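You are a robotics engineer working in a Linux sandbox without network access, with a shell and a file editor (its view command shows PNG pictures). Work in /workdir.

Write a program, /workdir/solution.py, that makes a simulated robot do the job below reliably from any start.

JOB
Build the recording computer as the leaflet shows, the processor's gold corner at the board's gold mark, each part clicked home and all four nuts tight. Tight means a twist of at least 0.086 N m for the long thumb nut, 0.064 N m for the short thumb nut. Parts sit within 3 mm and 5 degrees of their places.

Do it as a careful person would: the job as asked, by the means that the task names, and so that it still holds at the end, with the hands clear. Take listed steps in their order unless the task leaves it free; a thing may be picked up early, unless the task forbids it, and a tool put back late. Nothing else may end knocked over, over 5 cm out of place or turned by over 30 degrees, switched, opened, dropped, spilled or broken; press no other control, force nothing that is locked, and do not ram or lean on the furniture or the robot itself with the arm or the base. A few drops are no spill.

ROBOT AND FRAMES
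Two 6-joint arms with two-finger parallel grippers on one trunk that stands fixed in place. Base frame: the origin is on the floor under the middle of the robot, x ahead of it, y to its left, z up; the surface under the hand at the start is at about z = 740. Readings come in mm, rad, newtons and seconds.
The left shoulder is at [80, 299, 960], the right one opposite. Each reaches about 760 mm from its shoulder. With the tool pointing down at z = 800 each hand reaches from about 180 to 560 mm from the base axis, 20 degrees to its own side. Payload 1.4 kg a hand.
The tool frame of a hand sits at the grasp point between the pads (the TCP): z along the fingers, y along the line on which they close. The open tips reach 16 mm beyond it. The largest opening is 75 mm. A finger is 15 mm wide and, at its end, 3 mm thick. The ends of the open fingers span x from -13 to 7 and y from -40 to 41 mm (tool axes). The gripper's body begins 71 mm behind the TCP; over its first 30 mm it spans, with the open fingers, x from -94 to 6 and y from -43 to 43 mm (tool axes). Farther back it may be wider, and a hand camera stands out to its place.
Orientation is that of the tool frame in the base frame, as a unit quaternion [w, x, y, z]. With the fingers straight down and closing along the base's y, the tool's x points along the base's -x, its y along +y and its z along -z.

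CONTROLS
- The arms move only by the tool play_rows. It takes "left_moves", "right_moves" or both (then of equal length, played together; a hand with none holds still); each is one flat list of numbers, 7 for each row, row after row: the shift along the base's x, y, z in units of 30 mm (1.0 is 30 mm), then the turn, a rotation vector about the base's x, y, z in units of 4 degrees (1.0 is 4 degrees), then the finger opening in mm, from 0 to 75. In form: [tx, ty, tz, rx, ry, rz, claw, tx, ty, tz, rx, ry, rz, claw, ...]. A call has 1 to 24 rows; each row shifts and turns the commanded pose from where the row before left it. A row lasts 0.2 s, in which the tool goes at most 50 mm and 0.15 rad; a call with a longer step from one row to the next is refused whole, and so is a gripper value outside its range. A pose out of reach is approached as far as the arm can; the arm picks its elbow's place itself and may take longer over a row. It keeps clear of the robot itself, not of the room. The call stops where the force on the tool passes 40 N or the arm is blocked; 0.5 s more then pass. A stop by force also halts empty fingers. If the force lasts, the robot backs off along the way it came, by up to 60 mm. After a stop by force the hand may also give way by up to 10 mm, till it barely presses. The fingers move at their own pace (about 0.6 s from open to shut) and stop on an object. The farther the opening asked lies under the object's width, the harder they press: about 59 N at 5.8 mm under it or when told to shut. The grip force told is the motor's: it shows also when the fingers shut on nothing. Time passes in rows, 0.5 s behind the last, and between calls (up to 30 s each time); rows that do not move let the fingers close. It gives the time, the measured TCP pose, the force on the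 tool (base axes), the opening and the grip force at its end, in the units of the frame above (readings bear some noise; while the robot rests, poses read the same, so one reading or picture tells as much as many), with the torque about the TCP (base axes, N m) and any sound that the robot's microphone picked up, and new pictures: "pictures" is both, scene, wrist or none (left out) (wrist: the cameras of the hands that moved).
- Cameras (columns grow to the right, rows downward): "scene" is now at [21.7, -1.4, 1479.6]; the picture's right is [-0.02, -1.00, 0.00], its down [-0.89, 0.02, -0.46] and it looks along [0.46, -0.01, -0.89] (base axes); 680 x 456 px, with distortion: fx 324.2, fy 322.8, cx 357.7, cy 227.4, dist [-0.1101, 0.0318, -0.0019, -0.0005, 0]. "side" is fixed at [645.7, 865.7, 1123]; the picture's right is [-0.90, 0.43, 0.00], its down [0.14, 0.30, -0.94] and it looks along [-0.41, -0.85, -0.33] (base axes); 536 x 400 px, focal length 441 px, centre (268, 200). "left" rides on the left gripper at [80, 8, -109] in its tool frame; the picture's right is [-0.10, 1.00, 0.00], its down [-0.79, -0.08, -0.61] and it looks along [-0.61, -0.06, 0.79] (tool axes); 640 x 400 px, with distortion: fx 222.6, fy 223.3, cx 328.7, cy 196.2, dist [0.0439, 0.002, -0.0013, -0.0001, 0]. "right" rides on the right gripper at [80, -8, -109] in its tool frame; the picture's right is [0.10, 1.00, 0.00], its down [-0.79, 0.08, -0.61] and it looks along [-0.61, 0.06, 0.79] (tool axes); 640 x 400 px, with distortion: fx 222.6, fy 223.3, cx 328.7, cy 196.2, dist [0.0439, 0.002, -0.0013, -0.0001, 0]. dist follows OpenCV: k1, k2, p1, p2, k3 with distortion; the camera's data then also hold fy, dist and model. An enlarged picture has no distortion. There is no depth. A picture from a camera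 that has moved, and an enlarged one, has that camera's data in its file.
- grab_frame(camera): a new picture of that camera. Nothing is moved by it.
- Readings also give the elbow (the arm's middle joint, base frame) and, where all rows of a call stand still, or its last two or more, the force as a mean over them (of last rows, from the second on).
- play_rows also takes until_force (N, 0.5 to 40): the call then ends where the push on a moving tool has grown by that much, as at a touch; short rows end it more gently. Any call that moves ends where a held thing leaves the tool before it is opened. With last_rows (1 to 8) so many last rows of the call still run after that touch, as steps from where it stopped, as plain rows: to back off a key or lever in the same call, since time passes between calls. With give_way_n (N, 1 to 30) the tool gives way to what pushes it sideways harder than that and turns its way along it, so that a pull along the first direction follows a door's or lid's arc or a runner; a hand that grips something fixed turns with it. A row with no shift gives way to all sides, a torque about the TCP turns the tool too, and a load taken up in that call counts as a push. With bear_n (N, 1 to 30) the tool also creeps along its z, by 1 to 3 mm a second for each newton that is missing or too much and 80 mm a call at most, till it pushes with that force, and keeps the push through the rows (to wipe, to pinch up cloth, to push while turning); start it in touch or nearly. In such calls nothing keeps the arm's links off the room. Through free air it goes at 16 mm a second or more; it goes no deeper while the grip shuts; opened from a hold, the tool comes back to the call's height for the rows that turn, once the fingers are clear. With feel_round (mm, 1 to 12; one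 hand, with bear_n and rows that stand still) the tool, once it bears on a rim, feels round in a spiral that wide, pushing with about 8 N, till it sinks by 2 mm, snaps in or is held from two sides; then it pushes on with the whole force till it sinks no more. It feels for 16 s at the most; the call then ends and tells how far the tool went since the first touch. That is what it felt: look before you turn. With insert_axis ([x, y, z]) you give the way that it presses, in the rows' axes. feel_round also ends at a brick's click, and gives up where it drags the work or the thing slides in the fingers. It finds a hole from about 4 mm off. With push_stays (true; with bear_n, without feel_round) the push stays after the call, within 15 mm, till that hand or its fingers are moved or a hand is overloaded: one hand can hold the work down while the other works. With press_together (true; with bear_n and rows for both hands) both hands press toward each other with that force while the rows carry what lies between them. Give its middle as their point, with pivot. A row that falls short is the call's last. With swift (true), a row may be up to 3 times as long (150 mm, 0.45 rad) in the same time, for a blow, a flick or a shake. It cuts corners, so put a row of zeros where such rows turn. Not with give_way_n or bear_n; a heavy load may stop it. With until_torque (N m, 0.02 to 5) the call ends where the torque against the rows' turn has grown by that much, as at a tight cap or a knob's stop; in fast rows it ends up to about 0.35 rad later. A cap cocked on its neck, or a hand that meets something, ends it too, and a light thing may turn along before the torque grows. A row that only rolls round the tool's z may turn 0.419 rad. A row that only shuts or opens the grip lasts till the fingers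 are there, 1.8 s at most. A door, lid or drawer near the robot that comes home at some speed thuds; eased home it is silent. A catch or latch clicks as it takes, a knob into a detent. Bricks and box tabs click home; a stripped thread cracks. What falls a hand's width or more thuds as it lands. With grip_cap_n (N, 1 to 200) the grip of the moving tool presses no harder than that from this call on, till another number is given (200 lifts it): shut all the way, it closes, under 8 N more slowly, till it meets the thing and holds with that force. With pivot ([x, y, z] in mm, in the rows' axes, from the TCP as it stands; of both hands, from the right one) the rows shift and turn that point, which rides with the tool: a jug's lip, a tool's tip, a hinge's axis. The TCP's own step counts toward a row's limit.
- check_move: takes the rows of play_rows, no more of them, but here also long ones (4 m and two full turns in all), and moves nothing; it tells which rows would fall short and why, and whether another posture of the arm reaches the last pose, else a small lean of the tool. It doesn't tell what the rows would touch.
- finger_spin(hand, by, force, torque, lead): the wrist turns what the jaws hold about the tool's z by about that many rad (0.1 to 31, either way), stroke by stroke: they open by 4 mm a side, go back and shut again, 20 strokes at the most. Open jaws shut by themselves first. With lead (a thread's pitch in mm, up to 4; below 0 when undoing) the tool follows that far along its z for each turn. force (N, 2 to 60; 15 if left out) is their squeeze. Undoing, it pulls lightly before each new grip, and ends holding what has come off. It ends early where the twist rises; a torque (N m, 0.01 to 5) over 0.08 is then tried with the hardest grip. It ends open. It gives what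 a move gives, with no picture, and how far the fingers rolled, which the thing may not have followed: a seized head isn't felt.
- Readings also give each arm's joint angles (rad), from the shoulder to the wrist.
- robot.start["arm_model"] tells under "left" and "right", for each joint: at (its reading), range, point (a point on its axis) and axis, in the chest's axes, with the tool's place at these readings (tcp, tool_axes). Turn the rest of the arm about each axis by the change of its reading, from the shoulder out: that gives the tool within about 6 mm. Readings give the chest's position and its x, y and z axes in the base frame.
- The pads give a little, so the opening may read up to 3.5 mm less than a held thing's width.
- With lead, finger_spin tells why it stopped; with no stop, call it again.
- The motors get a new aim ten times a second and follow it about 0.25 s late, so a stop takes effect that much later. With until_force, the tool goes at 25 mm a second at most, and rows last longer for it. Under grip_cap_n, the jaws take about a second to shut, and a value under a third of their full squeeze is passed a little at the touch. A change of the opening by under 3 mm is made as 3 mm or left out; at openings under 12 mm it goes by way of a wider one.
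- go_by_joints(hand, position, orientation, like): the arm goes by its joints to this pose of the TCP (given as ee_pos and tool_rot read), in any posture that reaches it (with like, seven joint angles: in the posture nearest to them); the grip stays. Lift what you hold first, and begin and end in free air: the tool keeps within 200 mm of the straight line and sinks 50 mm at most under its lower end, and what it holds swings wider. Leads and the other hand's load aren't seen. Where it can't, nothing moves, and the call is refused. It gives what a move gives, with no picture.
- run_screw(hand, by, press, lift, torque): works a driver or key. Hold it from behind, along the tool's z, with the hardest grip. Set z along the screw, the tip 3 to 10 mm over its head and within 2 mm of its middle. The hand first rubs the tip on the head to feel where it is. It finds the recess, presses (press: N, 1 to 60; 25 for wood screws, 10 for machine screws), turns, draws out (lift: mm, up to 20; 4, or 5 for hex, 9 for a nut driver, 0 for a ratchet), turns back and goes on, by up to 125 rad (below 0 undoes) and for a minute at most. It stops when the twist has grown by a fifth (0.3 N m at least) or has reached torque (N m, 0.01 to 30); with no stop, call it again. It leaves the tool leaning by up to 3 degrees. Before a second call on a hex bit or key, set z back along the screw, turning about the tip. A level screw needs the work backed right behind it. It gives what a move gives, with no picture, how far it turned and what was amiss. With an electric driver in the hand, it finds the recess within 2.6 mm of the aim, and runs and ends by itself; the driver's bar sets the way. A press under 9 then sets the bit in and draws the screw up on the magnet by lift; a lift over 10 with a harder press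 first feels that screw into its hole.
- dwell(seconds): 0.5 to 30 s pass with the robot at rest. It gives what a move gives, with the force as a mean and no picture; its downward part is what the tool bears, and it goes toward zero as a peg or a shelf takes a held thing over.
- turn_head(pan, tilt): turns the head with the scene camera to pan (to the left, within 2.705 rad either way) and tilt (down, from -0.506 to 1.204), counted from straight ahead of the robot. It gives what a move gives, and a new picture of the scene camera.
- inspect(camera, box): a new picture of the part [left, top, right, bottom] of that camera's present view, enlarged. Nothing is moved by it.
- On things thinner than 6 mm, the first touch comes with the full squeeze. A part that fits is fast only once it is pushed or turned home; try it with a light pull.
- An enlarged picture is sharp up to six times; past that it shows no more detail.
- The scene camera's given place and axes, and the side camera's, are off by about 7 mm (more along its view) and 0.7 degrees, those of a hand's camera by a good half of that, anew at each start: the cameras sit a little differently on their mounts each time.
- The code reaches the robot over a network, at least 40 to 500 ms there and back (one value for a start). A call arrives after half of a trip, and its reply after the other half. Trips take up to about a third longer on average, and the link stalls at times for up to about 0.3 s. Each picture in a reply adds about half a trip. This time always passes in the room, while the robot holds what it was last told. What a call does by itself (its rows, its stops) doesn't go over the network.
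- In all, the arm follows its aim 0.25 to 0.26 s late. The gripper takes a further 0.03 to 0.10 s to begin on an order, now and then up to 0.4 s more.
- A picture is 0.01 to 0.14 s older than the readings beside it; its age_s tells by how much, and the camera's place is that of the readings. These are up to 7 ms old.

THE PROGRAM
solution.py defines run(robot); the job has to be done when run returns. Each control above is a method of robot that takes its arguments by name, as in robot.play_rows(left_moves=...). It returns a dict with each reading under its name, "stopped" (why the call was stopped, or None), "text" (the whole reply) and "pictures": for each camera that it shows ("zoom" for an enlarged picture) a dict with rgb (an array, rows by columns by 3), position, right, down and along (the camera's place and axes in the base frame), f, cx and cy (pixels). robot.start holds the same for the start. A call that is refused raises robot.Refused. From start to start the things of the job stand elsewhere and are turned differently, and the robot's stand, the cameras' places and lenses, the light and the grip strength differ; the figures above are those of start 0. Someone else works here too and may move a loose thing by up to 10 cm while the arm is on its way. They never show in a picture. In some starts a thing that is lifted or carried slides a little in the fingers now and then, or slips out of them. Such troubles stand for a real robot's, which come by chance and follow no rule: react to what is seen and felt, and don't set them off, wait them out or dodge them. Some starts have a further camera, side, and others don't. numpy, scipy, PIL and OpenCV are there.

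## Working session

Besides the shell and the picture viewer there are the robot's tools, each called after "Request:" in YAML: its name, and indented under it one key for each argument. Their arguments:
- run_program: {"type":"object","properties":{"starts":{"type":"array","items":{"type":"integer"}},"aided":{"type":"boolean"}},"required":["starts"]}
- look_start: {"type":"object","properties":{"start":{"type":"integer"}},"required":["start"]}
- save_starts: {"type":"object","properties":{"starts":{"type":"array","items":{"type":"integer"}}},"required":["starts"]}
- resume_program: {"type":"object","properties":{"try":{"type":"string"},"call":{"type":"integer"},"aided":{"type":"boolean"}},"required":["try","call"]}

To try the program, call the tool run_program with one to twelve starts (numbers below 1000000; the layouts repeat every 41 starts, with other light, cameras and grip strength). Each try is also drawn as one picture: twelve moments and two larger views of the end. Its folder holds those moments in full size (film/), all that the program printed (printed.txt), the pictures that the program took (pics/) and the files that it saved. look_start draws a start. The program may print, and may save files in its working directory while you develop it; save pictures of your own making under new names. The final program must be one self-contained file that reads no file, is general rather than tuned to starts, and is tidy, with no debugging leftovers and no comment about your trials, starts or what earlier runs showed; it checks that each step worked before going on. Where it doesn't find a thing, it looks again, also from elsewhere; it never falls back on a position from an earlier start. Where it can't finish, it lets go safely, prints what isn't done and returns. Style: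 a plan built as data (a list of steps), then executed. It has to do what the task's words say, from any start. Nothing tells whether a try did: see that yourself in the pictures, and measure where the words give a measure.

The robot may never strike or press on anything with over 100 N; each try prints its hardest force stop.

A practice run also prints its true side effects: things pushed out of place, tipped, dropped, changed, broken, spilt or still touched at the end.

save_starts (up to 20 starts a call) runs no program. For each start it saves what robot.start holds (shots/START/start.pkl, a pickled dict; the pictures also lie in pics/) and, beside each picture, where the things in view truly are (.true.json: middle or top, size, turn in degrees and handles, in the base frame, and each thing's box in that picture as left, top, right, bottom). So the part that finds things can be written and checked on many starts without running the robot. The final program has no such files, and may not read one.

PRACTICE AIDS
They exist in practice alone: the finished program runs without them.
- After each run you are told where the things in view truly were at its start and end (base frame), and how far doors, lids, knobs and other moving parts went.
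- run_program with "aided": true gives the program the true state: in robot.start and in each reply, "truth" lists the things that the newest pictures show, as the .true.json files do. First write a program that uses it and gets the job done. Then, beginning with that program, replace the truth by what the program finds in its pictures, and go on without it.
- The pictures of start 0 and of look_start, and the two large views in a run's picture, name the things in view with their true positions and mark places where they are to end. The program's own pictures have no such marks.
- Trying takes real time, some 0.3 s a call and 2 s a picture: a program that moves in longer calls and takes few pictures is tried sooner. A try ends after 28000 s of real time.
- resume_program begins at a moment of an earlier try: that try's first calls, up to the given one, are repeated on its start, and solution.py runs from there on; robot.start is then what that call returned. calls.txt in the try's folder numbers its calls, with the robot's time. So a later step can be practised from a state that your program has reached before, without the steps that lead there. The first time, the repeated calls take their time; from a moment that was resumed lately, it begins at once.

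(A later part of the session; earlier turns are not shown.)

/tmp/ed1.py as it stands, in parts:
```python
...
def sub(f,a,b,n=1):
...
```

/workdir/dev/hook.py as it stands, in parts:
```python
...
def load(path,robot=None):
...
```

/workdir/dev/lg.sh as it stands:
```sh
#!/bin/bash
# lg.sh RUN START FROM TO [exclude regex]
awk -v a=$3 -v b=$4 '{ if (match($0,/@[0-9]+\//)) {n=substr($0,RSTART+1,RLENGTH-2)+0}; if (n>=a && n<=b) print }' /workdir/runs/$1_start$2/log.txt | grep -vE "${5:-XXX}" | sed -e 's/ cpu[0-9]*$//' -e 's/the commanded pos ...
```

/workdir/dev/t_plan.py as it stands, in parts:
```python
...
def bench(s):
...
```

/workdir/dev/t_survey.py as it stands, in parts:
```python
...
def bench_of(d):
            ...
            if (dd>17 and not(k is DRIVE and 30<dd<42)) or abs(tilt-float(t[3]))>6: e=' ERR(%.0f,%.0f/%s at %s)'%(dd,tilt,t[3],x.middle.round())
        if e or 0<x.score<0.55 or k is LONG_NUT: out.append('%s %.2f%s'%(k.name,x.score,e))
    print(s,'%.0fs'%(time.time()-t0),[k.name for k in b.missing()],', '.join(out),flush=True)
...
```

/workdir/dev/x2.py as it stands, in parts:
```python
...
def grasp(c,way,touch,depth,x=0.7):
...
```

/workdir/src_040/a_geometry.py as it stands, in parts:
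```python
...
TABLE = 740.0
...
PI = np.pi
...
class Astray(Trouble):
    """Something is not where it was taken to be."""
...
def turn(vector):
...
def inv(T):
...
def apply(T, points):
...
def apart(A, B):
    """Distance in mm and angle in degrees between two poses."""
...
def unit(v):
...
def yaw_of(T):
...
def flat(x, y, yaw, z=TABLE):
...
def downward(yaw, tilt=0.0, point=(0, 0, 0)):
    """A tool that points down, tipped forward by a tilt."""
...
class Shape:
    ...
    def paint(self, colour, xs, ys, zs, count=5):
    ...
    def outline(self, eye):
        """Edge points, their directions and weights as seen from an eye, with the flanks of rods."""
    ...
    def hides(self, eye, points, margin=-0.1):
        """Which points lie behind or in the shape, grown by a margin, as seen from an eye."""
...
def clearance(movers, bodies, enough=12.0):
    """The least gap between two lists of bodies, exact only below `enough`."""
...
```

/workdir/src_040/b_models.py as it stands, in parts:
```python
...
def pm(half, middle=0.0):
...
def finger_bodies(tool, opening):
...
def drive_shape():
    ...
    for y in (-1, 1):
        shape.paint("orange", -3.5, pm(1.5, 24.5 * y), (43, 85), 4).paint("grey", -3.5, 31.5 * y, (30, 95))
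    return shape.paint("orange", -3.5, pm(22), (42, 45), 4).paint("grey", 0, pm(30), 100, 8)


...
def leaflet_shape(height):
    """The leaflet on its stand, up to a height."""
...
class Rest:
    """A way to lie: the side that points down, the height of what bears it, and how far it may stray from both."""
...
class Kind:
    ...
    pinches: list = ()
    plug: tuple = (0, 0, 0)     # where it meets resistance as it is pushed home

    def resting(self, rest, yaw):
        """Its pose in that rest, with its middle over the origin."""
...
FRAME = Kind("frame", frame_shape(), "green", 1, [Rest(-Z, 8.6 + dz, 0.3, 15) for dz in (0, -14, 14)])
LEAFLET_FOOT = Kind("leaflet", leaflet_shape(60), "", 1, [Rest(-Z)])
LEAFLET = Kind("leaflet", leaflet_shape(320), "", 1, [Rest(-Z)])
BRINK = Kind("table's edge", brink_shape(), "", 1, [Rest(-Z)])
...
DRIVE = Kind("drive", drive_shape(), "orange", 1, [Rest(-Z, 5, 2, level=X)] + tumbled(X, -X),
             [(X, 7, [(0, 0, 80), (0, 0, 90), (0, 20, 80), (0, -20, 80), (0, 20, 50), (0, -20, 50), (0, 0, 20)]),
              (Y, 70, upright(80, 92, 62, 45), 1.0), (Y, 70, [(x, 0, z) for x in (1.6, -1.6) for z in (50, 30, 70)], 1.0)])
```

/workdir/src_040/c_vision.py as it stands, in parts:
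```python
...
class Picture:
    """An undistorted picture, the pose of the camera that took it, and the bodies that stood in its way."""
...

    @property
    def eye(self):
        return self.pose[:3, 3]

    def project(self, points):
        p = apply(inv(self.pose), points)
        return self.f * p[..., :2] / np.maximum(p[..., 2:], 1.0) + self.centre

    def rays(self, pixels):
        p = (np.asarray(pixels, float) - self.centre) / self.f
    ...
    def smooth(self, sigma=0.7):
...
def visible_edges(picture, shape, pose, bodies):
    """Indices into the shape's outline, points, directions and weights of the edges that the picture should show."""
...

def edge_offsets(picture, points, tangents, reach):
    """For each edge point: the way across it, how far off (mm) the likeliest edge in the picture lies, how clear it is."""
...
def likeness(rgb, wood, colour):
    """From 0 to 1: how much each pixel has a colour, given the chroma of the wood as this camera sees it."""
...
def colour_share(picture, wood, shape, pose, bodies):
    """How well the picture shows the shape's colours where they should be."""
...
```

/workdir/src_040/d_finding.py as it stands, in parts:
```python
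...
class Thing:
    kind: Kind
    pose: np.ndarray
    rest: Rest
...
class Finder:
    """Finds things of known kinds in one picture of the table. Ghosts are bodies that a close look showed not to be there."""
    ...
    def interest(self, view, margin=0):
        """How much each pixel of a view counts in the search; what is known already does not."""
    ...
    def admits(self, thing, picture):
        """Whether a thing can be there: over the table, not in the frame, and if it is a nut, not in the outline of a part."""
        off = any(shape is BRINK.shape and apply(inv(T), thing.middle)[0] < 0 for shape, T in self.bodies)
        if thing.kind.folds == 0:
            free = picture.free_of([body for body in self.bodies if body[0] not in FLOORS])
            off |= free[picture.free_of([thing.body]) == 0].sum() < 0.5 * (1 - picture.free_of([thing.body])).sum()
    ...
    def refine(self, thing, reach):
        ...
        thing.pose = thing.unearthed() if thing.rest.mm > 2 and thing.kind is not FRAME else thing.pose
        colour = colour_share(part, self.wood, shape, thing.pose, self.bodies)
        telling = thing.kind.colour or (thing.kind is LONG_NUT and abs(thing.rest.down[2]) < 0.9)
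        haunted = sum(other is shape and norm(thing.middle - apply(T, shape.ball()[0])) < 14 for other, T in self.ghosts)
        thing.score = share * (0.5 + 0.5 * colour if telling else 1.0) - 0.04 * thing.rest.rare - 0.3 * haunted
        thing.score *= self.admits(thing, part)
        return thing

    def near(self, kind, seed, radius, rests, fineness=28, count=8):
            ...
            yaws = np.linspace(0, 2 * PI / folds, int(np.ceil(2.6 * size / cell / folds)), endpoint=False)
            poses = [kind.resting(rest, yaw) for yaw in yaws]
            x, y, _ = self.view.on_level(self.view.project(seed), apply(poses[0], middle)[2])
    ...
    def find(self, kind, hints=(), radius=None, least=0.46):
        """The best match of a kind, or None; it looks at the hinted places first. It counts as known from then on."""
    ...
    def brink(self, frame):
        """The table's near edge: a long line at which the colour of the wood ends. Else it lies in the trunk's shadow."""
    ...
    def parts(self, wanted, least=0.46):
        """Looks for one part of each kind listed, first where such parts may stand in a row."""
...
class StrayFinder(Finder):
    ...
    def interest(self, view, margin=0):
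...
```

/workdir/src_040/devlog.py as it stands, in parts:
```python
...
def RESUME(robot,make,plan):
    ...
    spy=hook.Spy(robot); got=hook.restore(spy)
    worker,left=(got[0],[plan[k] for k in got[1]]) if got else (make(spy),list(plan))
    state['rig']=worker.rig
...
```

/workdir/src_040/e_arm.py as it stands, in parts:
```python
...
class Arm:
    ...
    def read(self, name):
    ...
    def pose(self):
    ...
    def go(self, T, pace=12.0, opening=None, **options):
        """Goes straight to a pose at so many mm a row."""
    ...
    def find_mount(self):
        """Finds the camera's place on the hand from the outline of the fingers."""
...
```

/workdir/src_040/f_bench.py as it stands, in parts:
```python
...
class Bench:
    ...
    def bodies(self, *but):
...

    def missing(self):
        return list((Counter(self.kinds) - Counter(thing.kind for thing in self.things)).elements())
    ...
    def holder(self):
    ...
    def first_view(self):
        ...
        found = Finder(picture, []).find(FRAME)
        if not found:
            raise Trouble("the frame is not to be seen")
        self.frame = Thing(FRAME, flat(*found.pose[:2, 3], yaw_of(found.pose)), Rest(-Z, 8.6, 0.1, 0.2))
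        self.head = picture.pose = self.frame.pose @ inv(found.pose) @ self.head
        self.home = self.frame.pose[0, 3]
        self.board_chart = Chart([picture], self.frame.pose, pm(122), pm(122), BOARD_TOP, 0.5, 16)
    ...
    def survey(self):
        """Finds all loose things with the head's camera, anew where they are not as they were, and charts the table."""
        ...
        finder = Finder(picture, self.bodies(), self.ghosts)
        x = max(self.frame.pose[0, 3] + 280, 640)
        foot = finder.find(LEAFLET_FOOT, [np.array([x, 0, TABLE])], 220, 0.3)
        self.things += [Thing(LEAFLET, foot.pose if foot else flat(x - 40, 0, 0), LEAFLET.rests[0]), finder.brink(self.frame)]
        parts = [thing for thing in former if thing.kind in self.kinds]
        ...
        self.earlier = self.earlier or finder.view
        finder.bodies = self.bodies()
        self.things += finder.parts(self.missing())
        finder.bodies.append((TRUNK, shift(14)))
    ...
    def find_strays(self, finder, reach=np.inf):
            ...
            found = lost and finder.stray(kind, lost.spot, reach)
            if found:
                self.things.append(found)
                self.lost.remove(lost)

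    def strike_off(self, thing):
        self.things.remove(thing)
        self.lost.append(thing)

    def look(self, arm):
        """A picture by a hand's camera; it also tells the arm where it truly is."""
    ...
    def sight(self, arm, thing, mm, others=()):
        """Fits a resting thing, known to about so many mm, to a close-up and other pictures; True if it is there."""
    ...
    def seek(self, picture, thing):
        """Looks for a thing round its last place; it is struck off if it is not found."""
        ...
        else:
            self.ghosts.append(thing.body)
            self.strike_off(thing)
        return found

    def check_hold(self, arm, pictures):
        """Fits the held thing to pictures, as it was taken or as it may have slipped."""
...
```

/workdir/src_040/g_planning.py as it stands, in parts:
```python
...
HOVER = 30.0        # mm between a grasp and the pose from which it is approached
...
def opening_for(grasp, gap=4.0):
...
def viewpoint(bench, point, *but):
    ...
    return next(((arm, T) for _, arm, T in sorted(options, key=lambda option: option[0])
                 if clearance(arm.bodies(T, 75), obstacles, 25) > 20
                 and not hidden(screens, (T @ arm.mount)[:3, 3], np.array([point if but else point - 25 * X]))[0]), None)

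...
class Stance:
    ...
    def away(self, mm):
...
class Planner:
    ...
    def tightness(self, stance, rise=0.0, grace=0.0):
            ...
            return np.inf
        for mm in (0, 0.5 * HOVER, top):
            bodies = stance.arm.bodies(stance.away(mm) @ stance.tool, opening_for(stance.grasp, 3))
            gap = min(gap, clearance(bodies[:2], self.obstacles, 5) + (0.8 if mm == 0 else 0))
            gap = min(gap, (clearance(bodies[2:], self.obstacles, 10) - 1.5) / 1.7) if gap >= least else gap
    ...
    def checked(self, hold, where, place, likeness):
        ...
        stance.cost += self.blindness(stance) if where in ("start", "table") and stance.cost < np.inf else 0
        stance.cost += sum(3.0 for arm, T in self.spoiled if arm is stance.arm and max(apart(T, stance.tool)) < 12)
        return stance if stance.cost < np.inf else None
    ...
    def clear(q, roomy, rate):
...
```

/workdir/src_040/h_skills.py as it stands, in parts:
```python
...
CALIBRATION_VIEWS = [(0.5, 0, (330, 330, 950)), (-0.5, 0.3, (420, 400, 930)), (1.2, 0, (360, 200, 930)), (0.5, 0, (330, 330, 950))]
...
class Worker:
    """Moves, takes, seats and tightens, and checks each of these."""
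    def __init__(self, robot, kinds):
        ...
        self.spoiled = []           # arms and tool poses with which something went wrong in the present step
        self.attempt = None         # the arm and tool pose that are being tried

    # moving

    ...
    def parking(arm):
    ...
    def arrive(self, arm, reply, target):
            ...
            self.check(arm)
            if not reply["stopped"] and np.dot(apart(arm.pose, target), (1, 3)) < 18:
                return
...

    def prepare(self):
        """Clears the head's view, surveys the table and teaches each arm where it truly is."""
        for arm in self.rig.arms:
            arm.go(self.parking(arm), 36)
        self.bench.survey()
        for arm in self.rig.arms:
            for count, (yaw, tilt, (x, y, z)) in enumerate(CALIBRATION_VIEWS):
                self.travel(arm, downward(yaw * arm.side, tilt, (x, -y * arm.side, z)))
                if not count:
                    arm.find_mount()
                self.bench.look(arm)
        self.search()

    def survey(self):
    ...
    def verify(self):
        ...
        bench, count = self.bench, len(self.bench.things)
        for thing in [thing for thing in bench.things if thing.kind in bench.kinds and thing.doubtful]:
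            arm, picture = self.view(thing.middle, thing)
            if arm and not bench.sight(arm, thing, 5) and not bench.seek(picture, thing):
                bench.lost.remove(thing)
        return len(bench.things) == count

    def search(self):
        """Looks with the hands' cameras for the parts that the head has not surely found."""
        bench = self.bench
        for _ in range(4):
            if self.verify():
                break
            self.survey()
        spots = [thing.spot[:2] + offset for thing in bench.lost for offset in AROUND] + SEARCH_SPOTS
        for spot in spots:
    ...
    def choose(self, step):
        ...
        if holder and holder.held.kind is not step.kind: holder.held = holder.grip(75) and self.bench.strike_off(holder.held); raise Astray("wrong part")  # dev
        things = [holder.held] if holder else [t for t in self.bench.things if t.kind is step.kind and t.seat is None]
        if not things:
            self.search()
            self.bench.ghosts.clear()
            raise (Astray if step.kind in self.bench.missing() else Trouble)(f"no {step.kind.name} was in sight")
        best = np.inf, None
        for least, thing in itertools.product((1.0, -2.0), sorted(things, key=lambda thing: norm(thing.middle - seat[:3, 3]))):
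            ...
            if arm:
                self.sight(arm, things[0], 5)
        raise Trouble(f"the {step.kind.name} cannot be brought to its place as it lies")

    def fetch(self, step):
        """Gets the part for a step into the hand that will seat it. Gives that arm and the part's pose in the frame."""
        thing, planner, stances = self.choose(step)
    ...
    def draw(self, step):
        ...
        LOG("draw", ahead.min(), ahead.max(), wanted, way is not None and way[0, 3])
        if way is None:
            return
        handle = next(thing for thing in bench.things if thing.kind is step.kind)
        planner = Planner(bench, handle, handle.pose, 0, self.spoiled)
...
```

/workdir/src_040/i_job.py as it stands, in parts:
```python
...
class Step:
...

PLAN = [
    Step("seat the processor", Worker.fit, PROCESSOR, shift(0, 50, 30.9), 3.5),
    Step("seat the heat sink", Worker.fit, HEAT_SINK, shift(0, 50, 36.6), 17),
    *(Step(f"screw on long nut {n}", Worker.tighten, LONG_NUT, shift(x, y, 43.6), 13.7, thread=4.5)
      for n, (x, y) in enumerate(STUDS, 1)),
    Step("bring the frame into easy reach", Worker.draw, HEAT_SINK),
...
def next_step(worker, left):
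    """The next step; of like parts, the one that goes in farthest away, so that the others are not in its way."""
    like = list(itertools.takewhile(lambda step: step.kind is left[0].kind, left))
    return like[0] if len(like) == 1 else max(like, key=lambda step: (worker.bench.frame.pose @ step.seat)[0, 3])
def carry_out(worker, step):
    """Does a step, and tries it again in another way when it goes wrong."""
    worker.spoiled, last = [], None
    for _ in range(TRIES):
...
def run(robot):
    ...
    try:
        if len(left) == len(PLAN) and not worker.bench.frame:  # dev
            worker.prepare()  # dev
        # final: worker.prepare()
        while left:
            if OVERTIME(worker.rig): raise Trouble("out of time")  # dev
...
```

View /workdir/v/s.png

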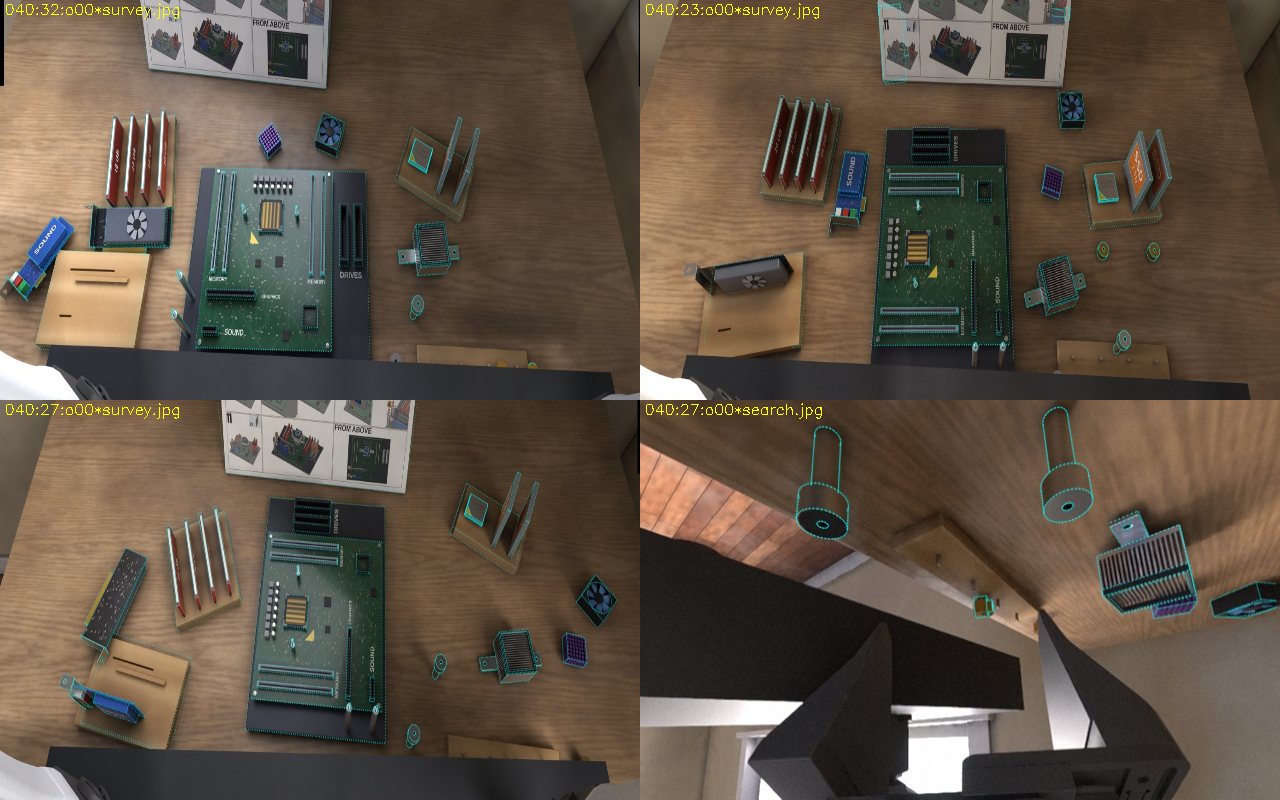

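```bash
cd /workdir/dev; cat > x.py <<'E'
from t_survey import *
ims=[]
for a in sys.argv[1:]:
    run,s=a.split(':'); b,M=bench_of('/workdir/runs/%s_start%s'%(run,s)); out=[]
    for t in b.things[3:]:
        if t.kind not in PARTS: continue
        w0=visible_edges(Picture(M.rgb,M.f,M.centre,M.pose),*t.body,[])[3].sum(); w1=visible_edges(M,*t.body,b.bodies(t))[3].sum()
        out.append('%s %.2f/%.2f'%(t.kind.name[:7],t.score,w1/max(w0,1e-6)))
    print(s,', '.join(out))
    f=Finder(M,b.bodies()[:3])
    ev=likeness(f.view.smooth(), f.wood, 'grey')
    ims.append(np.hstack([f.view.rgb[...,::-1],np.dstack([ev*255]*3),np.dstack([np.clip(f.corners*1000,0,255)]*3),np.dstack([f.interest(f.view,2)*255]*3)]).astype(np.uint8))
cv2.imwrite('/workdir/v/s%s.png'%os.environ.get('O',''),ims[0])
E
(O=b timeout 500 python x.py 040:32 040:31 040:34 040:36 > /tmp/xb.txt 2>&1 &) ; timeout 500 python x.py 040:23 040:27 040:33 040:35; sleep 15; cat /tmp/xb.txt
```

```text
23 sound c 0.66/1.00, memory  0.76/0.78, memory  0.74/0.78, memory  0.77/0.79, memory  0.76/0.78, chip co 0.86/1.00, fan 0.88/0.99, graphic 0.49/1.00, heat si 0.80/1.00, process 0.86/1.00, drive 0.73/0.89, drive 0.69/0.78, short n 0.90/1.00, short n 0.86/1.00, long nu 0.86/1.00, long nu 0.76/0.91
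27 sound c 0.55/1.00, memory  0.81/0.81, memory  0.70/0.81, memory  0.61/0.81, memory  0.80/0.81, chip co 0.87/1.00, fan 0.84/1.00, graphic 0.68/0.96, heat si 0.79/1.00, process 0.84/1.00, drive 0.67/0.84, drive 0.68/0.84, long nu 0.77/1.00, long nu 0.79/1.00
33 sound c 0.62/1.00, memory  0.74/0.78, memory  0.75/0.81, memory  0.74/0.81, memory  0.75/0.81, chip co 0.87/1.00, fan 0.76/1.00, graphic 0.67/1.00, heat si 0.74/1.00, process 0.80/1.00, drive 0.70/0.89, drive 0.66/0.84, short n 0.85/1.00, short n 0.52/1.00, long nu 0.82/0.88, long nu 0.77/0.88
35 sound c 0.58/0.74, memory  0.78/0.78, memory  0.81/0.79, memory  0.79/0.81, memory  0.81/0.81, chip co 0.92/1.00, fan 0.86/1.00, graphic 0.77/1.00, heat si 0.76/1.00, process 0.82/1.00, drive 0.69/0.89, drive 0.68/0.80, short n 0.88/1.00, short n 0.85/1.00, long nu 0.80/0.88, long nu 0.79/1.00
32 sound c 0.70/1.00, memory  0.81/0.78, memory  0.83/0.79, memory  0.76/0.76, memory  0.84/0.81, chip co 0.94/1.00, fan 0.85/1.00, graphic 0.62/0.90, heat si 0.78/1.00, process 0.83/1.00, drive 0.76/0.84, drive 0.73/0.84, long nu 0.79/1.00, long nu 0.93/0.12
31 sound c 0.69/1.00, memory  0.79/0.77, memory  0.78/0.77, memory  0.77/0.77, memory  0.77/0.79, chip co 0.89/1.00, fan 0.77/1.00, graphic 0.77/1.00, heat si 0.79/1.00, process 0.84/1.00, drive 0.76/0.84, drive 0.79/0.89, short n 0.85/1.00, short n 0.52/1.00, long nu 0.79/1.00, long nu 0.77/1.00
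34 sound c 0.64/1.00, memory  0.70/0.78, memory  0.76/0.79, memory  0.78/0.78, memory  0.75/0.81, chip co 0.86/1.00, fan 0.83/1.00, graphic 0.63/1.00, heat si 0.74/1.00, process 0.83/1.00, drive 0.69/0.89, drive 0.75/0.76, short n 0.86/0.86, short n 0.85/1.00, long nu 0.79/0.89, long nu 0.73/1.00
36 sound c 0.73/0.98, memory  0.79/0.81, memory  0.73/0.81, memory  0.72/0.81, memory  0.80/0.81, chip co 0.84/1.00, fan 0.78/1.00, graphic 0.68/1.00, heat si 0.74/1.00, process 0.84/1.00, drive 0.78/0.89, drive 0.76/0.79, short n 0.86/0.86, short n 0.84/1.00, long nu 0.78/1.00, long nu 0.77/1.00
```

View /workdir/v/s.png

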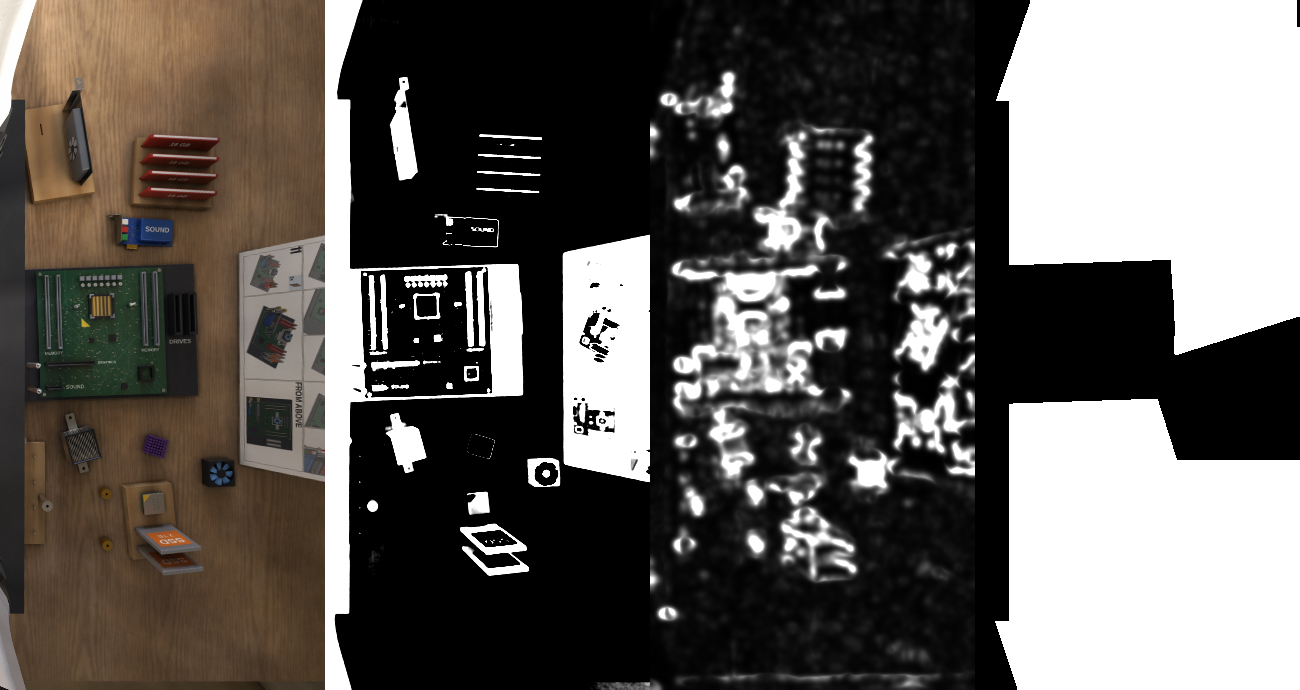

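```bash
cd /workdir/dev; cat > x1.py <<'E'
from t_survey import *
for s in range(41):
    try: f=pickle.load(open('found%d.pkl'%s,'rb'))
    except Exception: continue
    L=[p for n,p,r in f if n=='leaflet'][0]; F=f[0][1]; B=[p for n,p,r in f if 'edge' in n]
    print(s,L[:2,3].round(),round(np.degrees(yaw_of(L))),'frame',F[:2,3].round(),round(np.degrees(yaw_of(F))),'brink',B and B[0][0,3].round())
E
python x1.py; grep -o "[^;]*leaflet[^;]*" ../runs/040_start23/truth.txt | head -2; grep -n "def hidden" -A22 ../src/a_geometry.py; grep -n "def clearance" -A25 ../src/a_geometry.py
```

```text
0 [662. -75.] 2 frame [383.  60.] -89 brink 120.0
1 [646. 131.] 0 frame [466.  40.] -97 brink 230.0
2 [596. 101.] -1 frame [313. 146.] -94 brink 120.0
3 [565. 193.] -1 frame [327. 136.] -4 brink 120.0
4 [640. -51.] -3 frame [401.  57.] 180 brink 120.0
5 [645.  95.] 1 frame [400. 152.] 13 brink 120.0
6 [643.  89.] 7 frame [403. 153.] 174 brink 120.0
7 [713.  31.] 1 frame [450.  94.] -4 brink []
8 [656. -68.] -2 frame [442. -33.] -87 brink 236.0
9 [632.  71.] 3 frame [409.   7.] -1 brink 120.0
10 [613.   9.] 1 frame [407.  47.] -88 brink 120.0
11 [622.  27.] -2 frame [339. -15.] -86 brink 120.0
12 [533.  62.] 1 frame [312. 100.] -99 brink 120.0
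13 [709. -21.] 2 frame [448.  -1.] -81 brink 226.0
14 [768. 126.] -3 frame [509. 174.] -79 brink 278.0
15 [651.  27.] 0 frame [459.  32.] -80 brink 120.0
16 [632.  39.] 6 frame [357. 146.] -93 brink 120.0
17 [658. 157.] -5 frame [397. 121.] 85 brink 120.0
18 [747.   9.] -1 frame [525.  38.] 167 brink 282.0
19 [574. 112.] -1 frame [368.  33.] -96 brink 120.0
23 [ 739. -133.] 107 frame [321.  55.] 2 brink 120.0
27 [607.  43.] -4 frame [370.  20.] -2 brink 120.0
28 [606. -56.] -7 frame [315.  46.] -96 brink 120.0
31 [611. 162.] 2 frame [361.  89.] -92 brink 120.0
32 [610. 229.] -3 frame [313. 122.] -89 brink 120.0
33 [615. -59.] 8 frame [359. -44.] -95 brink 120.0
34 [719. 128.] 1 frame [464.  87.] -97 brink 274.0
35 [632. 198.] 3 frame [362. 118.] -98 brink 120.0
36 [674. -11.] 1 frame [387.  26.] -83 brink 120.0
37 [662. 121.] -4 frame [363. 130.] -99 brink 120.0
38 [716.  32.] 4 frame [438.  50.] -90 brink 240.0
39 [711. -77.] 5 frame [430.   7.] -93 brink 236.0
40 [589.  72.] -8 frame [348.  -4.] -99 brink 120.0
247:def hidden(bodies, eye, points, margin=-0.1):
248-    """Which points are hidden by any of the bodies, given as (shape, pose)."""
249-    result = np.zeros(len(points), bool)
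250-    for shape, T in bodies:
251-        back = inv(T)
252-        result |= shape.hides(apply(back, eye), apply(back, points), margin)
253-    return result
254-
255-
256-def clearance(movers, bodies, enough=12.0):
257-    """The least gap between two lists of bodies, exact only below `enough`."""
258-    least = enough
259-    for (a, A), (b, B) in itertools.product(movers, bodies):
260-        (middle_a, size_a), (middle_b, size_b) = a.ball(), b.ball()
261-        if norm(apply(A, middle_a) - apply(B, middle_b)) < size_a + size_b + least:
262-            T = inv(B) @ A
263-            least = b.distance(apply(T, a.wire), least)
264-            least = a.distance(apply(inv(T), b.wire), least)
265-    return least
256:def clearance(movers, bodies, enough=12.0):
257-    """The least gap between two lists of bodies, exact only below `enough`."""
258-    least = enough
259-    for (a, A), (b, B) in itertools.product(movers, bodies):
260-        (middle_a, size_a), (middle_b, size_b) = a.ball(), b.ball()
261-        if norm(apply(A, middle_a) - apply(B, middle_b)) < size_a + size_b + least:
262-            T = inv(B) @ A
263-            least = b.distance(apply(T, a.wire), least)
264-            least = a.distance(apply(inv(T), b.wire), least)
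265-    return least
```

```bash
cd /workdir; cat > /tmp/e2.py <<'E'
exec(open('/tmp/ed1.py').read())
# leaflet faces the robot
sub('b_models.py','''    plug: tuple = (0, 0, 0)     # where it meets resistance as it is pushed home
''','''    plug: tuple = (0, 0, 0)     # where it meets resistance as it is pushed home
    sway: float = PI            # by how much it may be turned either way
''')
sub('b_models.py','''leaflet_shape(60), "", 1, [Rest(-Z)])''','''leaflet_shape(60), "", 1, [Rest(-Z)], sway=0.5)''')
sub('b_models.py','''    return shape.paint("orange", -3.5, pm(22), (42, 45), 4).paint("grey", 0, pm(30), 100, 8)''',
'''    shape.paint("orange", -3.5, pm(22), (42, 45), 4)
    return shape.paint("grey", 0, pm(30), 100, 8).paint("grey", 3.5, pm(24), (43, 85), 8)''')
sub('d_finding.py','''            poses = [kind.resting(rest, yaw) for yaw in yaws]''','''            poses = [kind.resting(rest, yaw) for yaw in yaws if np.cos(yaw) >= np.cos(kind.sway)]''')
sub('f_bench.py','''        x = max(self.frame.pose[0, 3] + 280, 640)
        foot = finder.find(LEAFLET_FOOT, [np.array([x, 0, TABLE])], 220, 0.3)
        self.things += [Thing(LEAFLET, foot.pose if foot else flat(x - 40, 0, 0), LEAFLET.rests[0]), finder.brink(self.frame)]''',
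'''        beyond = flat(*self.frame.pose[:2, 3] + (250, 0), 0)
        foot = finder.find(LEAFLET_FOOT, [beyond[:3, 3]], 200, 0.3)
        self.things += [Thing(LEAFLET, foot.pose if foot else beyond, LEAFLET.rests[0]), finder.brink(self.frame)]''')
sub('f_bench.py','''        finder.bodies = self.bodies()
        self.things += finder.parts(self.missing())''','''        finder.bodies = self.bodies()
        self.things += finder.parts(self.missing())''')
# shown share
sub('c_vision.py','''def edge_offsets(picture''','''def shown_share(picture, shape, pose, bodies):
    """How much of the shape's outline is in the picture and not behind other things."""
    eye = apply(inv(pose), picture.eye)
    rows = shape.outline(eye)
    return visible_edges(picture, shape, pose, bodies)[3].sum() / rows[~shape.hides(eye, rows[:, :3]), 7].sum()


def edge_offsets(picture''')
sub('d_finding.py','''        colour = colour_share(part, self.wood, shape, thing.pose, self.bodies)
''','''        poses = [thing.pose] + [thing.pose @ turn(Z * PI)] * (thing.kind is DRIVE and thing.rest is DRIVE.rests[0])
        colour, thing.pose = max(((colour_share(part, self.wood, shape, T, self.bodies), T) for T in poses), key=lambda entry: entry[0])
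''')
sub('d_finding.py','''        thing.score *= self.admits(thing, part)
''','''        thing.score *= self.admits(thing, part) * min(0.4 + shown_share(part, shape, thing.pose, self.bodies), 1)
''')
sub('d_finding.py','''    @property
    def doubtful(self):
        return self.score < (0.6 if self.kind.folds else 0.75)
''','''    @property
    def edge_on(self):
        """Whether it is a drive that was seen from where its label's side cannot be told."""
        return self.kind is DRIVE and abs(unit(self.eye - self.middle) @ self.pose[:3, 0]) < 0.22

    @property
    def doubtful(self):
        return self.score < 1 and self.edge_on or self.score < (0.6 if self.kind.folds else 0.75)
''')
sub('d_finding.py','''        off = any(shape is BRINK.shape and apply(inv(T), thing.middle)[0] < 0 for shape, T in self.bodies)
''','''        off = any(shape is BRINK.shape and apply(inv(T), thing.middle)[0] < 0
                  or shape is LEAFLET.shape and clearance([thing.body], [(shape, T)], 0) < -12 for shape, T in self.bodies)
''')
sub('d_finding.py','''over the table, not in the frame, and if it is a nut, not in the outline of a part."""''','''over the table, not in the frame or the leaflet, and a nut not in the outline of a part."""''')
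# verify / search
sub('f_bench.py','''    def check_hold(self, arm, pictures):''','''    def verify(self, arm, picture, thing):
        """Checks a doubtful find from close by, and forgets it if it is not there."""
        if not thing.edge_on and self.sight(arm, thing, 5):
            return
        found = self.seek(picture, thing)
        if found and not self.sight(arm, found, 5):
            self.dismiss(found)
        self.lost = [other for other in self.lost if other not in (thing, found) or thing.rest.rare]

    def check_hold(self, arm, pictures):''')
sub('f_bench.py','''            self.ghosts.append(thing.body)
            self.strike_off(thing)
        return found''','''            self.dismiss(thing)
        return found''')
sub('f_bench.py','''    def look(self, arm):''','''    def dismiss(self, thing):
        self.ghosts.append(thing.body)
        self.strike_off(thing)

    def look(self, arm):''')
sub('g_planning.py','''                 if clearance(arm.bodies(T, 75), obstacles, 25) > 20
''','''                 if not any(replace(thing, eye=(T @ arm.mount)[:3, 3]).edge_on for thing in but)
                 and clearance(arm.bodies(T, 75), obstacles, 25) > 20
''')
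sub('h_skills.py','''            if not reply["stopped"] and np.dot(apart(arm.pose, target), (1, 3)) < 18:''','''            if reply["stopped"] in (None, "out of reach") and np.dot(apart(arm.pose, target), (1, 3)) < 18:''')
sub('h_skills.py','''    def prepare(self):
        """Clears the head's view, surveys the table and teaches each arm where it truly is."""
        for arm in self.rig.arms:
            arm.go(self.parking(arm), 36)
        self.bench.survey()
        for arm in self.rig.arms:
            for count, (yaw, tilt, (x, y, z)) in enumerate(CALIBRATION_VIEWS):
                self.travel(arm, downward(yaw * arm.side, tilt, (x, -y * arm.side, z)))
                if not count:
                    arm.find_mount()
                self.bench.look(arm)
        self.search()
''','''    def look_round(self, step):
        """Clears the head's view and surveys the table."""
        for arm in self.rig.arms:
            arm.go(self.parking(arm), 36)
        self.bench.survey()

    def calibrate(self, step):
        """Teaches each arm where it truly is."""
        for arm in self.rig.arms:
            for count, (yaw, tilt, (x, y, z)) in enumerate(CALIBRATION_VIEWS):
                self.travel(arm, downward(yaw * arm.side, tilt, (x, -y * arm.side, z + 20 * self.setbacks)))
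                if not count:
                    arm.find_mount()
                self.bench.look(arm)
''')
sub('h_skills.py','''        self.attempt = None         # the arm and tool pose that are being tried
''','''        self.attempt = None         # the arm and tool pose that are being tried
        self.setbacks = 0           # how often the present step has gone wrong
''')
sub('h_skills.py','''        if not found:
            return None, None
        self.travel(*found, 75)
        return found[0], self.bench.look(found[0])
''','''        if found:
            with contextlib.suppress(Trouble):
                self.travel(*found, 75)
                return found[0], self.bench.look(found[0])
        return None, None
''')
sub('h_skills.py','''        for thing in [thing for thing in bench.things if thing.kind in bench.kinds and thing.doubtful]:
            arm, picture = self.view(thing.middle, thing)
            if arm and not bench.sight(arm, thing, 5) and not bench.seek(picture, thing):
                bench.lost.remove(thing)
        return len(bench.things) == count

    def search(self):''','''        for thing in [thing for thing in bench.loose() if thing.doubtful]:
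            arm, picture = self.view(thing.middle, thing)
            if arm:
                bench.verify(arm, picture, thing)
        return len(bench.things) == count

    def search(self, step):''')
sub('h_skills.py','''        for _ in range(4):
            if self.verify():
                break
            self.survey()
''','''        if not self.verify():
            self.survey()
            self.verify()
''')
sub('f_bench.py','''    def missing(self):''','''    def loose(self, *kinds):
        """The parts, of these kinds or of any, that are not built in yet."""
        return [thing for thing in self.things if thing.kind in (kinds or self.kinds) and thing.seat is None]

    def missing(self):''')
sub('h_skills.py','''        things = [holder.held] if holder else [t for t in self.bench.things if t.kind is step.kind and t.seat is None]
        if not things:
            self.search()
            self.bench.ghosts.clear()
            raise (Astray if step.kind in self.bench.missing() else Trouble)(f"no {step.kind.name} was in sight")
''','''        if not holder and (not self.bench.loose(step.kind) or any(thing.doubtful for thing in self.bench.loose(step.kind))):
            self.search(step)
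        things = [holder.held] if holder else self.bench.loose(step.kind)
        if not things:
            self.bench.ghosts.clear()
            raise Astray(f"no {step.kind.name} is in sight")
''')
sub('h_skills.py','''            if arm:
                self.sight(arm, things[0], 5)
        raise Trouble''','''            if arm:
                self.sight(arm, things[0], 5)
            else:
                self.bench.dismiss(things[0])
        raise Trouble''')
sub('h_skills.py','''        if way is None:
            return
''','''        if way is None or self.setbacks > 1:
            return
''')
sub('h_skills.py','''        self.attempt = None
        for arm in self.rig.arms:
            if not arm.held and arm.opening == 0:''','''        self.attempt, self.setbacks = None, self.setbacks + 1
        for arm in self.rig.arms:
            if not arm.held and arm.opening == 0:''')
sub('g_planning.py','''        stance.cost += sum(3.0 for arm, T in self.spoiled if arm is stance.arm and max(apart(T, stance.tool)) < 12)''',
'''        stance.cost += 3 * sum(arm is stance.arm and max(apart(T, stance.tool)) < 12 for arm, T in self.spoiled) ** 2''')
sub('g_planning.py','''        for mm in (0, 0.5 * HOVER, top):
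            bodies = stance.arm.bodies(stance.away(mm) @ stance.tool, opening_for(stance.grasp, 3))
''','''        if rise and clearance(finger_bodies(stance.tool, stance.grasp.width), self.obstacles, 2) < least - 0.8:
            return np.inf
        for mm in (0, 0.5 * HOVER, top):
            bodies = stance.arm.bodies(stance.away(mm) @ stance.tool, opening_for(stance.grasp, 3))
''')
sub('i_job.py','''    kind: Kind
    seat''','''    kind: Kind = None
    seat''')
sub('i_job.py','''PLAN = [
''','''PLAN = [
    Step("survey the table", Worker.look_round),
    Step("calibrate the hands", Worker.calibrate),
    Step("find the hidden parts", Worker.search),
''')
sub('i_job.py','''lambda step: step.kind is left[0].kind, left))''','''lambda step: (step.skill, step.kind) == (left[0].skill, left[0].kind), left))''')
sub('i_job.py','''    worker.spoiled, last = [], None''','''    worker.spoiled, worker.setbacks, last = [], 0, None''')
sub('i_job.py','''        if len(left) == len(PLAN) and not worker.bench.frame:  # dev
            worker.prepare()  # dev
        # final: worker.prepare()
''','')
E
python /tmp/e2.py; grep -n "def checkpoint" -A22 dev/hook.py; grep -n "def flat" -A4 src/a_geometry.py; grep -n "class Trouble" -A14 src/*.py
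```

```text
44:def checkpoint(obj,rig,name=''):
45-    r=rig.call('dwell',seconds=0.5); dump((obj,rig.robot.n),'/workdir/ck/%s.pkl'%key(r))
46-def restore(robot):
47-    if not robot.start.get('time'): return None
48-    v=lambda k:np.array(k.split('_'),float); me=v(key(robot.start))
49-    d,f=min((np.linalg.norm(v(os.path.basename(f)[:-4])-me)-1e-5*(os.path.getmtime(f)-time.time()),f) for f in glob.glob('/workdir/ck/*.pkl'))
50-    if d>2: print('restore off by',d)
51-    obj,robot.n=load(f,robot); return obj
52-src=open('/workdir/dev/meas.py').read()
53-from c_vision import *
54-exec(src[src.index('def draw'):src.index('def shows')])
55-count=[0]
56-def shot(picture,bodies,name,**k):
57-    count[0]+=1; cv2.imwrite('o%03d_%s.jpg'%(count[0],name),draw(picture,bodies,**k)[...,::-1])
105:def flat(x, y, yaw, z=TABLE):
106-    return shift(x, y, z) @ turn(Z * yaw)
107-
108-
109-def downward(yaw, tilt=0.0, point=(0, 0, 0)):
src/a_geometry.py:26:class Trouble(Exception):
src/a_geometry.py-27-    """A move or a step did not work as planned."""
src/a_geometry.py-28-
src/a_geometry.py-29-
src/a_geometry.py-30-class Astray(Trouble):
src/a_geometry.py-31-    """Something is not where it was taken to be."""
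src/a_geometry.py-32-
src/a_geometry.py-33-
src/a_geometry.py-34-class Unseen(Astray):
src/a_geometry.py-35-    """The part in a hand is not to be made out."""
src/a_geometry.py-36-
src/a_geometry.py-37-
src/a_geometry.py-38-# ---------------------------------------------------------------- poses (4 x 4, mm)
src/a_geometry.py-39-
src/a_geometry.py-40-def shift(x=0.0, y=0.0, z=0.0):
```

```bash
cd /workdir; python - <<'E'
p='src/devlog.py'; s=open(p).read()
s=s.replace("""    worker,left=(got[0],[plan[k] for k in got[1]]) if got""","""    worker,left=(got[0],[plan[k+3*(not hasattr(got[0],'setbacks'))] for k in got[1]]) if got""")
open(p,'w').write(s)
p='dev/t_survey.py'; s=open(p).read()
s=s.replace("        if e or 0<x.score<0.55 or k is LONG_NUT:","        if k is DRIVE: e+=' yaw%.0f/%s%s'%(np.degrees(yaw_of(x.pose)),t[2],' edge'*int(x.edge_on))\n        if k is LEAFLET: e=' yaw%.0f'%np.degrees(yaw_of(x.pose))\n        if e or 0<x.score<0.55 or k is LONG_NUT:")
open(p,'w').write(s)
E
cat dev/t_r.py | head -20; cd dev; (O=b timeout 570 python t_survey.py 040:32 040:31 040:34 040:36 040:38 040:40 > /tmp/xb.txt 2>&1 &) ; timeout 570 python t_survey.py 040:23 040:27 040:33 040:35 040:37 040:39; sleep 10; cat /tmp/xb.txt
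```

```text
"""t_r.py RUN START CALL [DX] [kind:N] : route for the step at a checkpoint; env AT=x,y,z,rest puts the first loose part of the kind there"""
from ck import *
from t_plan import desc,tilt
import g_planning
def setup(run,s,c,dx=0,name=None):
    w,step=ck(run,int(s),int(c)); b=w.bench
    b.things=[t for t in b.things if t is b.frame or t.seat is not None or t.kind is BRINK or t.kind is LEAFLET or clearance([t.body],[(FRAME_BULK,b.frame.pose)],0)>-5 or t in [a.held for a in w.rig.arms]]
    if dx: b.move_frame(shift(float(dx))@b.frame.pose)
    if name: step=next(p for p in PLAN if name in p.name)
    if 'AT' in os.environ:
        x,y,r,yaw=eval(os.environ['AT']); b.things=[t for t in b.things if t.kind is not step.kind or t.seat is not None]
        b.things.append(Thing(step.kind,shift(x,y)@step.kind.resting(step.kind.rests[r],rad(yaw)),step.kind.rests[r]))
    return w,step
def why(p,where,n=10):
    b=p.bench; kind=p.kind; names={id(x.kind.shape):x.kind.name for x in b.things}; names[id(TRUNK)]='trunk'; names[id(TABLE_TOP)]='table'; rows=[]
    for hold in p.holds:
        c=p.costs(hold,where)[0]
        for k in np.flatnonzero(np.isfinite(c)):
            s=Stance(*hold,p.places[where][0],kind.likenesses[k],slant=.8*(where=='start')); B=s.arm.bodies(s.tool,opening_for(s.grasp,3))
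            g=min((clearance([m],[o],12),['f','f','palm','wrist','fore'][i],names[id(o[0])]) for i,m in enumerate(B) for o in p.obstacles)
23 34s ['long nut'] leaflet 0.00 yaw0, drive 0.73 yaw-84/-84.0, drive 0.67 yaw-84/-84.0, long nut 0.86
27 84s ['short nut', 'short nut'] leaflet 0.00 yaw-4, sound card 0.55, drive 0.55 yaw-117/-118.0 edge, drive 0.59 yaw-117/-118.0 edge, long nut 0.77, long nut 0.79
33 58s [] leaflet 0.00 yaw8, drive 0.70 yaw-115/-114.0 edge, drive 0.62 yaw-114/-114.0, short nut 0.52, long nut 0.82, long nut 0.77
35 47s [] leaflet 0.00 yaw3, drive 0.69 yaw-83/-83.0, drive 0.65 yaw-83/-83.0, long nut 0.80, long nut 0.79
37 55s [] leaflet 0.00 yaw-4, sound card 0.53, drive 0.63 yaw-98/-98.0 edge, drive 0.61 yaw-98/-98.0, long nut 0.83, long nut 0.80
39 27s ['short nut'] leaflet 0.00 yaw5, drive 0.70 yaw-85/-86.0, drive 0.70 yaw-85/-86.0, long nut 0.83, long nut 0.83
32 90s ['short nut', 'short nut'] leaflet 0.00 yaw-3, drive 0.58 yaw-115/-115.0 edge, drive 0.51 yaw-115/-115.0 edge, long nut 0.79, long nut 0.62 ERR(259,86/0 at [ 493. -239.  747.]), card rack 0.50
31 22s [] leaflet 0.00 yaw2, drive 0.69 yaw-105/-106.0, drive 0.79 yaw-105/-106.0, short nut 0.52, long nut 0.79, long nut 0.77, card rack 0.26
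34 21s [] leaflet 0.00 yaw1, drive 0.69 yaw-73/-72.0, drive 0.74 yaw-72/-72.0, long nut 0.79, long nut 0.73
36 23s [] leaflet 0.00 yaw1, drive 0.78 yaw-97/-97.0, drive 0.71 yaw-97/-97.0, long nut 0.78, long nut 0.77
38 40s [] leaflet 0.00 yaw4, drive 0.69 yaw-99/-98.0, drive 0.61 yaw-99/-98.0, long nut 0.76, long nut 0.81, card rack 0.31
40 63s [] leaflet 0.00 yaw-8, sound card 0.52, drive 0.71 yaw-67/-68.0, drive 0.66 yaw-67/-68.0, long nut 0.79, long nut 0.66, pin board 0.27
```

```bash
cd /workdir/dev; cat ck.py; sed -n 20,40p t_r.py; DX=36 timeout 400 python t_plan.py "[32]" sou,gra; grep -n "=====" ../runs/040_start32/log.txt | cut -c1-100
```

```text
from hook import *
from i_job import *
import re
def ck(run,start,call):
    """worker at the last checkpoint at or before call"""
    L=[(int(m[1]),float(m[2]),l) for l in open('/workdir/runs/%s_start%d/log.txt'%(run,start)) if l.startswith('=====') for m in [re.search(r'@(\d+)/(\d+)',l)]]
    n,t,l=[e for e in L if e[0]<=call][-1]
    t0=os.path.getmtime('/workdir/runs/%s_start%d/log.txt'%(run,start))
    for f in sorted(glob.glob('/workdir/ck/*.pkl'),key=lambda f:abs(os.path.getmtime(f)-t0)):
        if abs(float(os.path.basename(f).split('_')[0])-t)<0.6:
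            (w,left),m=load(f,None)
            if m==n: print(l.strip()); return w,(PLAN[-left] if isinstance(left,int) else next_step(w,[PLAN[k] for k in left]))
def place(arm,T):
    q=arm.calibration.joints(T); R=tool_pose(arm.side,q)
    arm.rig.readings[arm.hand+'_ee_pos']=R[:3,3]; arm.rig.readings[arm.hand+'_tool_rot']=np.roll(Rotation.from_matrix(R[:3,:3]).as_quat(),1); arm.update()
            g=min((clearance([m],[o],12),['f','f','palm','wrist','fore'][i],names[id(o[0])]) for i,m in enumerate(B) for o in p.obstacles)
            rows.append((-min(g[0],s.trunk_gap(42)),s.arm.hand[0],tilt(s),'yaw %.0f'%np.degrees(np.arctan2(-s.tool[0,1],s.tool[1,1])),'room %.2f'%s.arm.calibration.room(s.tool),'top %.2f'%s.arm.calibration.room(s.away(42)@s.tool),'gap %.1f %s-%s'%g,'trunk %.0f'%s.trunk_gap(42),apply(s.grasp.pose,[.7,0,12]).round(),'c%.1f t%.1f b%.1f'%(c[k],p.tightness(s),p.blindness(s))))
    for r in sorted(rows,key=lambda r:r[0])[:n]: print('  ',*r[1:])
    print(len(rows))
if __name__=='__main__':
    w,step=setup(*sys.argv[1:]); b=w.bench
    for t in [t for t in b.things if t.kind is step.kind and t.seat is None]:
      for least in (1,-2):
        t0=time.time(); p=Planner(b,t,b.frame.pose@step.seat,step.rise,least=least); cost,r=p.route()
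        print(t.middle,'least',least,desc(r),'%.1f'%cost,r and [round(s.cost,1) for s in r],len(p.ends('start',p.holds)),len(p.ends('seat',p.holds)),'%.0fs'%(time.time()-t0))
        if least==1 and 'WHY' in os.environ: why(p,os.environ['WHY'],int(os.environ.get('NW',10)))
        if r: break
32 [349. 122.] -89 13s gra L34 La49 Ra48 R30 (6.8) 6s | sou L25 La47 Ra45 R30 (6.6) 7s | sho ? | sho ?
30:===== seat the processor @69/138 cpu62
58:===== seat the heat sink @120/222 cpu77
87:===== screw on long nut 2 @160/299 cpu92
141:===== screw on long nut 1 @297/615 cpu114
181:===== bring the frame into easy reach @395/845 cpu273
184:===== click in the fan @397/847 cpu273
233:===== click in memory stick 4 @466/970 cpu292
261:===== click in memory stick 2 @509/1048 cpu314
289:===== click in memory stick 1 @550/1127 cpu336
318:===== click in memory stick 3 @587/1196 cpu354
366:===== click in the chip cooler @655/1314 cpu373
396:===== click in the graphics card @700/1392 cpu388
435:===== click in the sound card @759/1512 cpu408
463:===== screw on short nut 1 @779/1565 cpu434
534:===== screw on short nut 2 @935/1922 cpu480
561:===== click in drive 2 @955/2049 cpu577
592:===== click in drive 1 @999/2130 cpu596
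```

```bash
cd /workdir/dev; sed -i 's/\[PLAN\[k\] for k in left\]/[PLAN[k+3*(not hasattr(w,"setbacks"))] for k in left]/' ck.py; WHY=start NW=5 timeout 500 python t_r.py 040 32 935 36; W=170 ./lg.sh 040 32 935 955 | head -20
```

```text
===== screw on short nut 2 @935/1922 cpu480
[ 183.27 -303.61  759.87] least 1 NONE inf None 0 64 9s
   r 64 yaw 148 room 0.19 top 0.09 gap 2.9 f-table trunk -1 [ 0.  0. 10.] c3.5 tinf b0.0
   r 64 yaw 148 room 0.19 top 0.09 gap 2.9 f-table trunk -1 [ 0.  0. 10.] c3.5 tinf b0.0
   r 29 yaw -30 room 0.17 top 0.18 gap 11.6 f-trunk trunk -3 [ 0.  0. 10.] c0.6 tinf b0.0
   r 29 yaw -30 room 0.17 top 0.18 gap 11.6 f-trunk trunk -3 [ 0.  0. 10.] c0.6 tinf b0.0
   r 32 yaw -31 room 0.27 top 0.28 gap 10.0 f-table trunk -3 [ 0.  0. 10.] c1.0 tinf b0.0
184
[ 183.27 -303.61  759.87] least -2 NONE inf None 0 68 11s
===== screw on short nut 2 @935/1922
route inf @935/1922
 travel left 41 [ 242.7 -200.8 823.3] tilt 40 @935/1922
 look left 2.4 7 128 True [-0.1 0.0 -0.1|-0.7 -0.4 -0.5]
 look left 0.4 5 130 True [0.0 0.1 0.0|-0.1 0.2 -0.3]
 sight short nut [((0.58), (0.6)), ((0.61), (0.62))] 10 [0.2 0.3 0.4|-0.4 -1.4 0.1]
TROUBLE Trouble the short nut cannot be brought to its place as it lies @940/1956
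route inf @940/1956
 travel left 1 [ 242.2 -202.2 823.4] tilt 40 @940/1956
 look left 0.6 5 131 True [0.0 -0.0 0.1|0.4 0.1 0.2]
 look left 0.3 5 130 True [0.0 -0.0 0.0|0.0 0.0 0.1]
 sight short nut [((0.56), (0.6)), ((0.64), (0.64))] 10 [0.0 0.0 -0.8|-0.1 0.3 -0.1]
TROUBLE Trouble the short nut cannot be brought to its place as it lies @944/1984
route inf @944/1984
 travel left 1 [ 242.1 -201.8 823.3] tilt 40 @944/1984
 look left 0.6 5 127 True [0.1 0.1 0.0|-0.0 0.3 -0.5]
 look left 0.3 5 127 True [0.0 0.0 0.0|0.0 0.0 -0.0]
 sight short nut [((0.57), (0.6)), ((0.61), (0.61))] 10 [0.0 0.0 0.3|0.4 0.4 -0.0]
TROUBLE Trouble the short nut cannot be brought to its place as it lies @948/2008
route inf @948/2008
```

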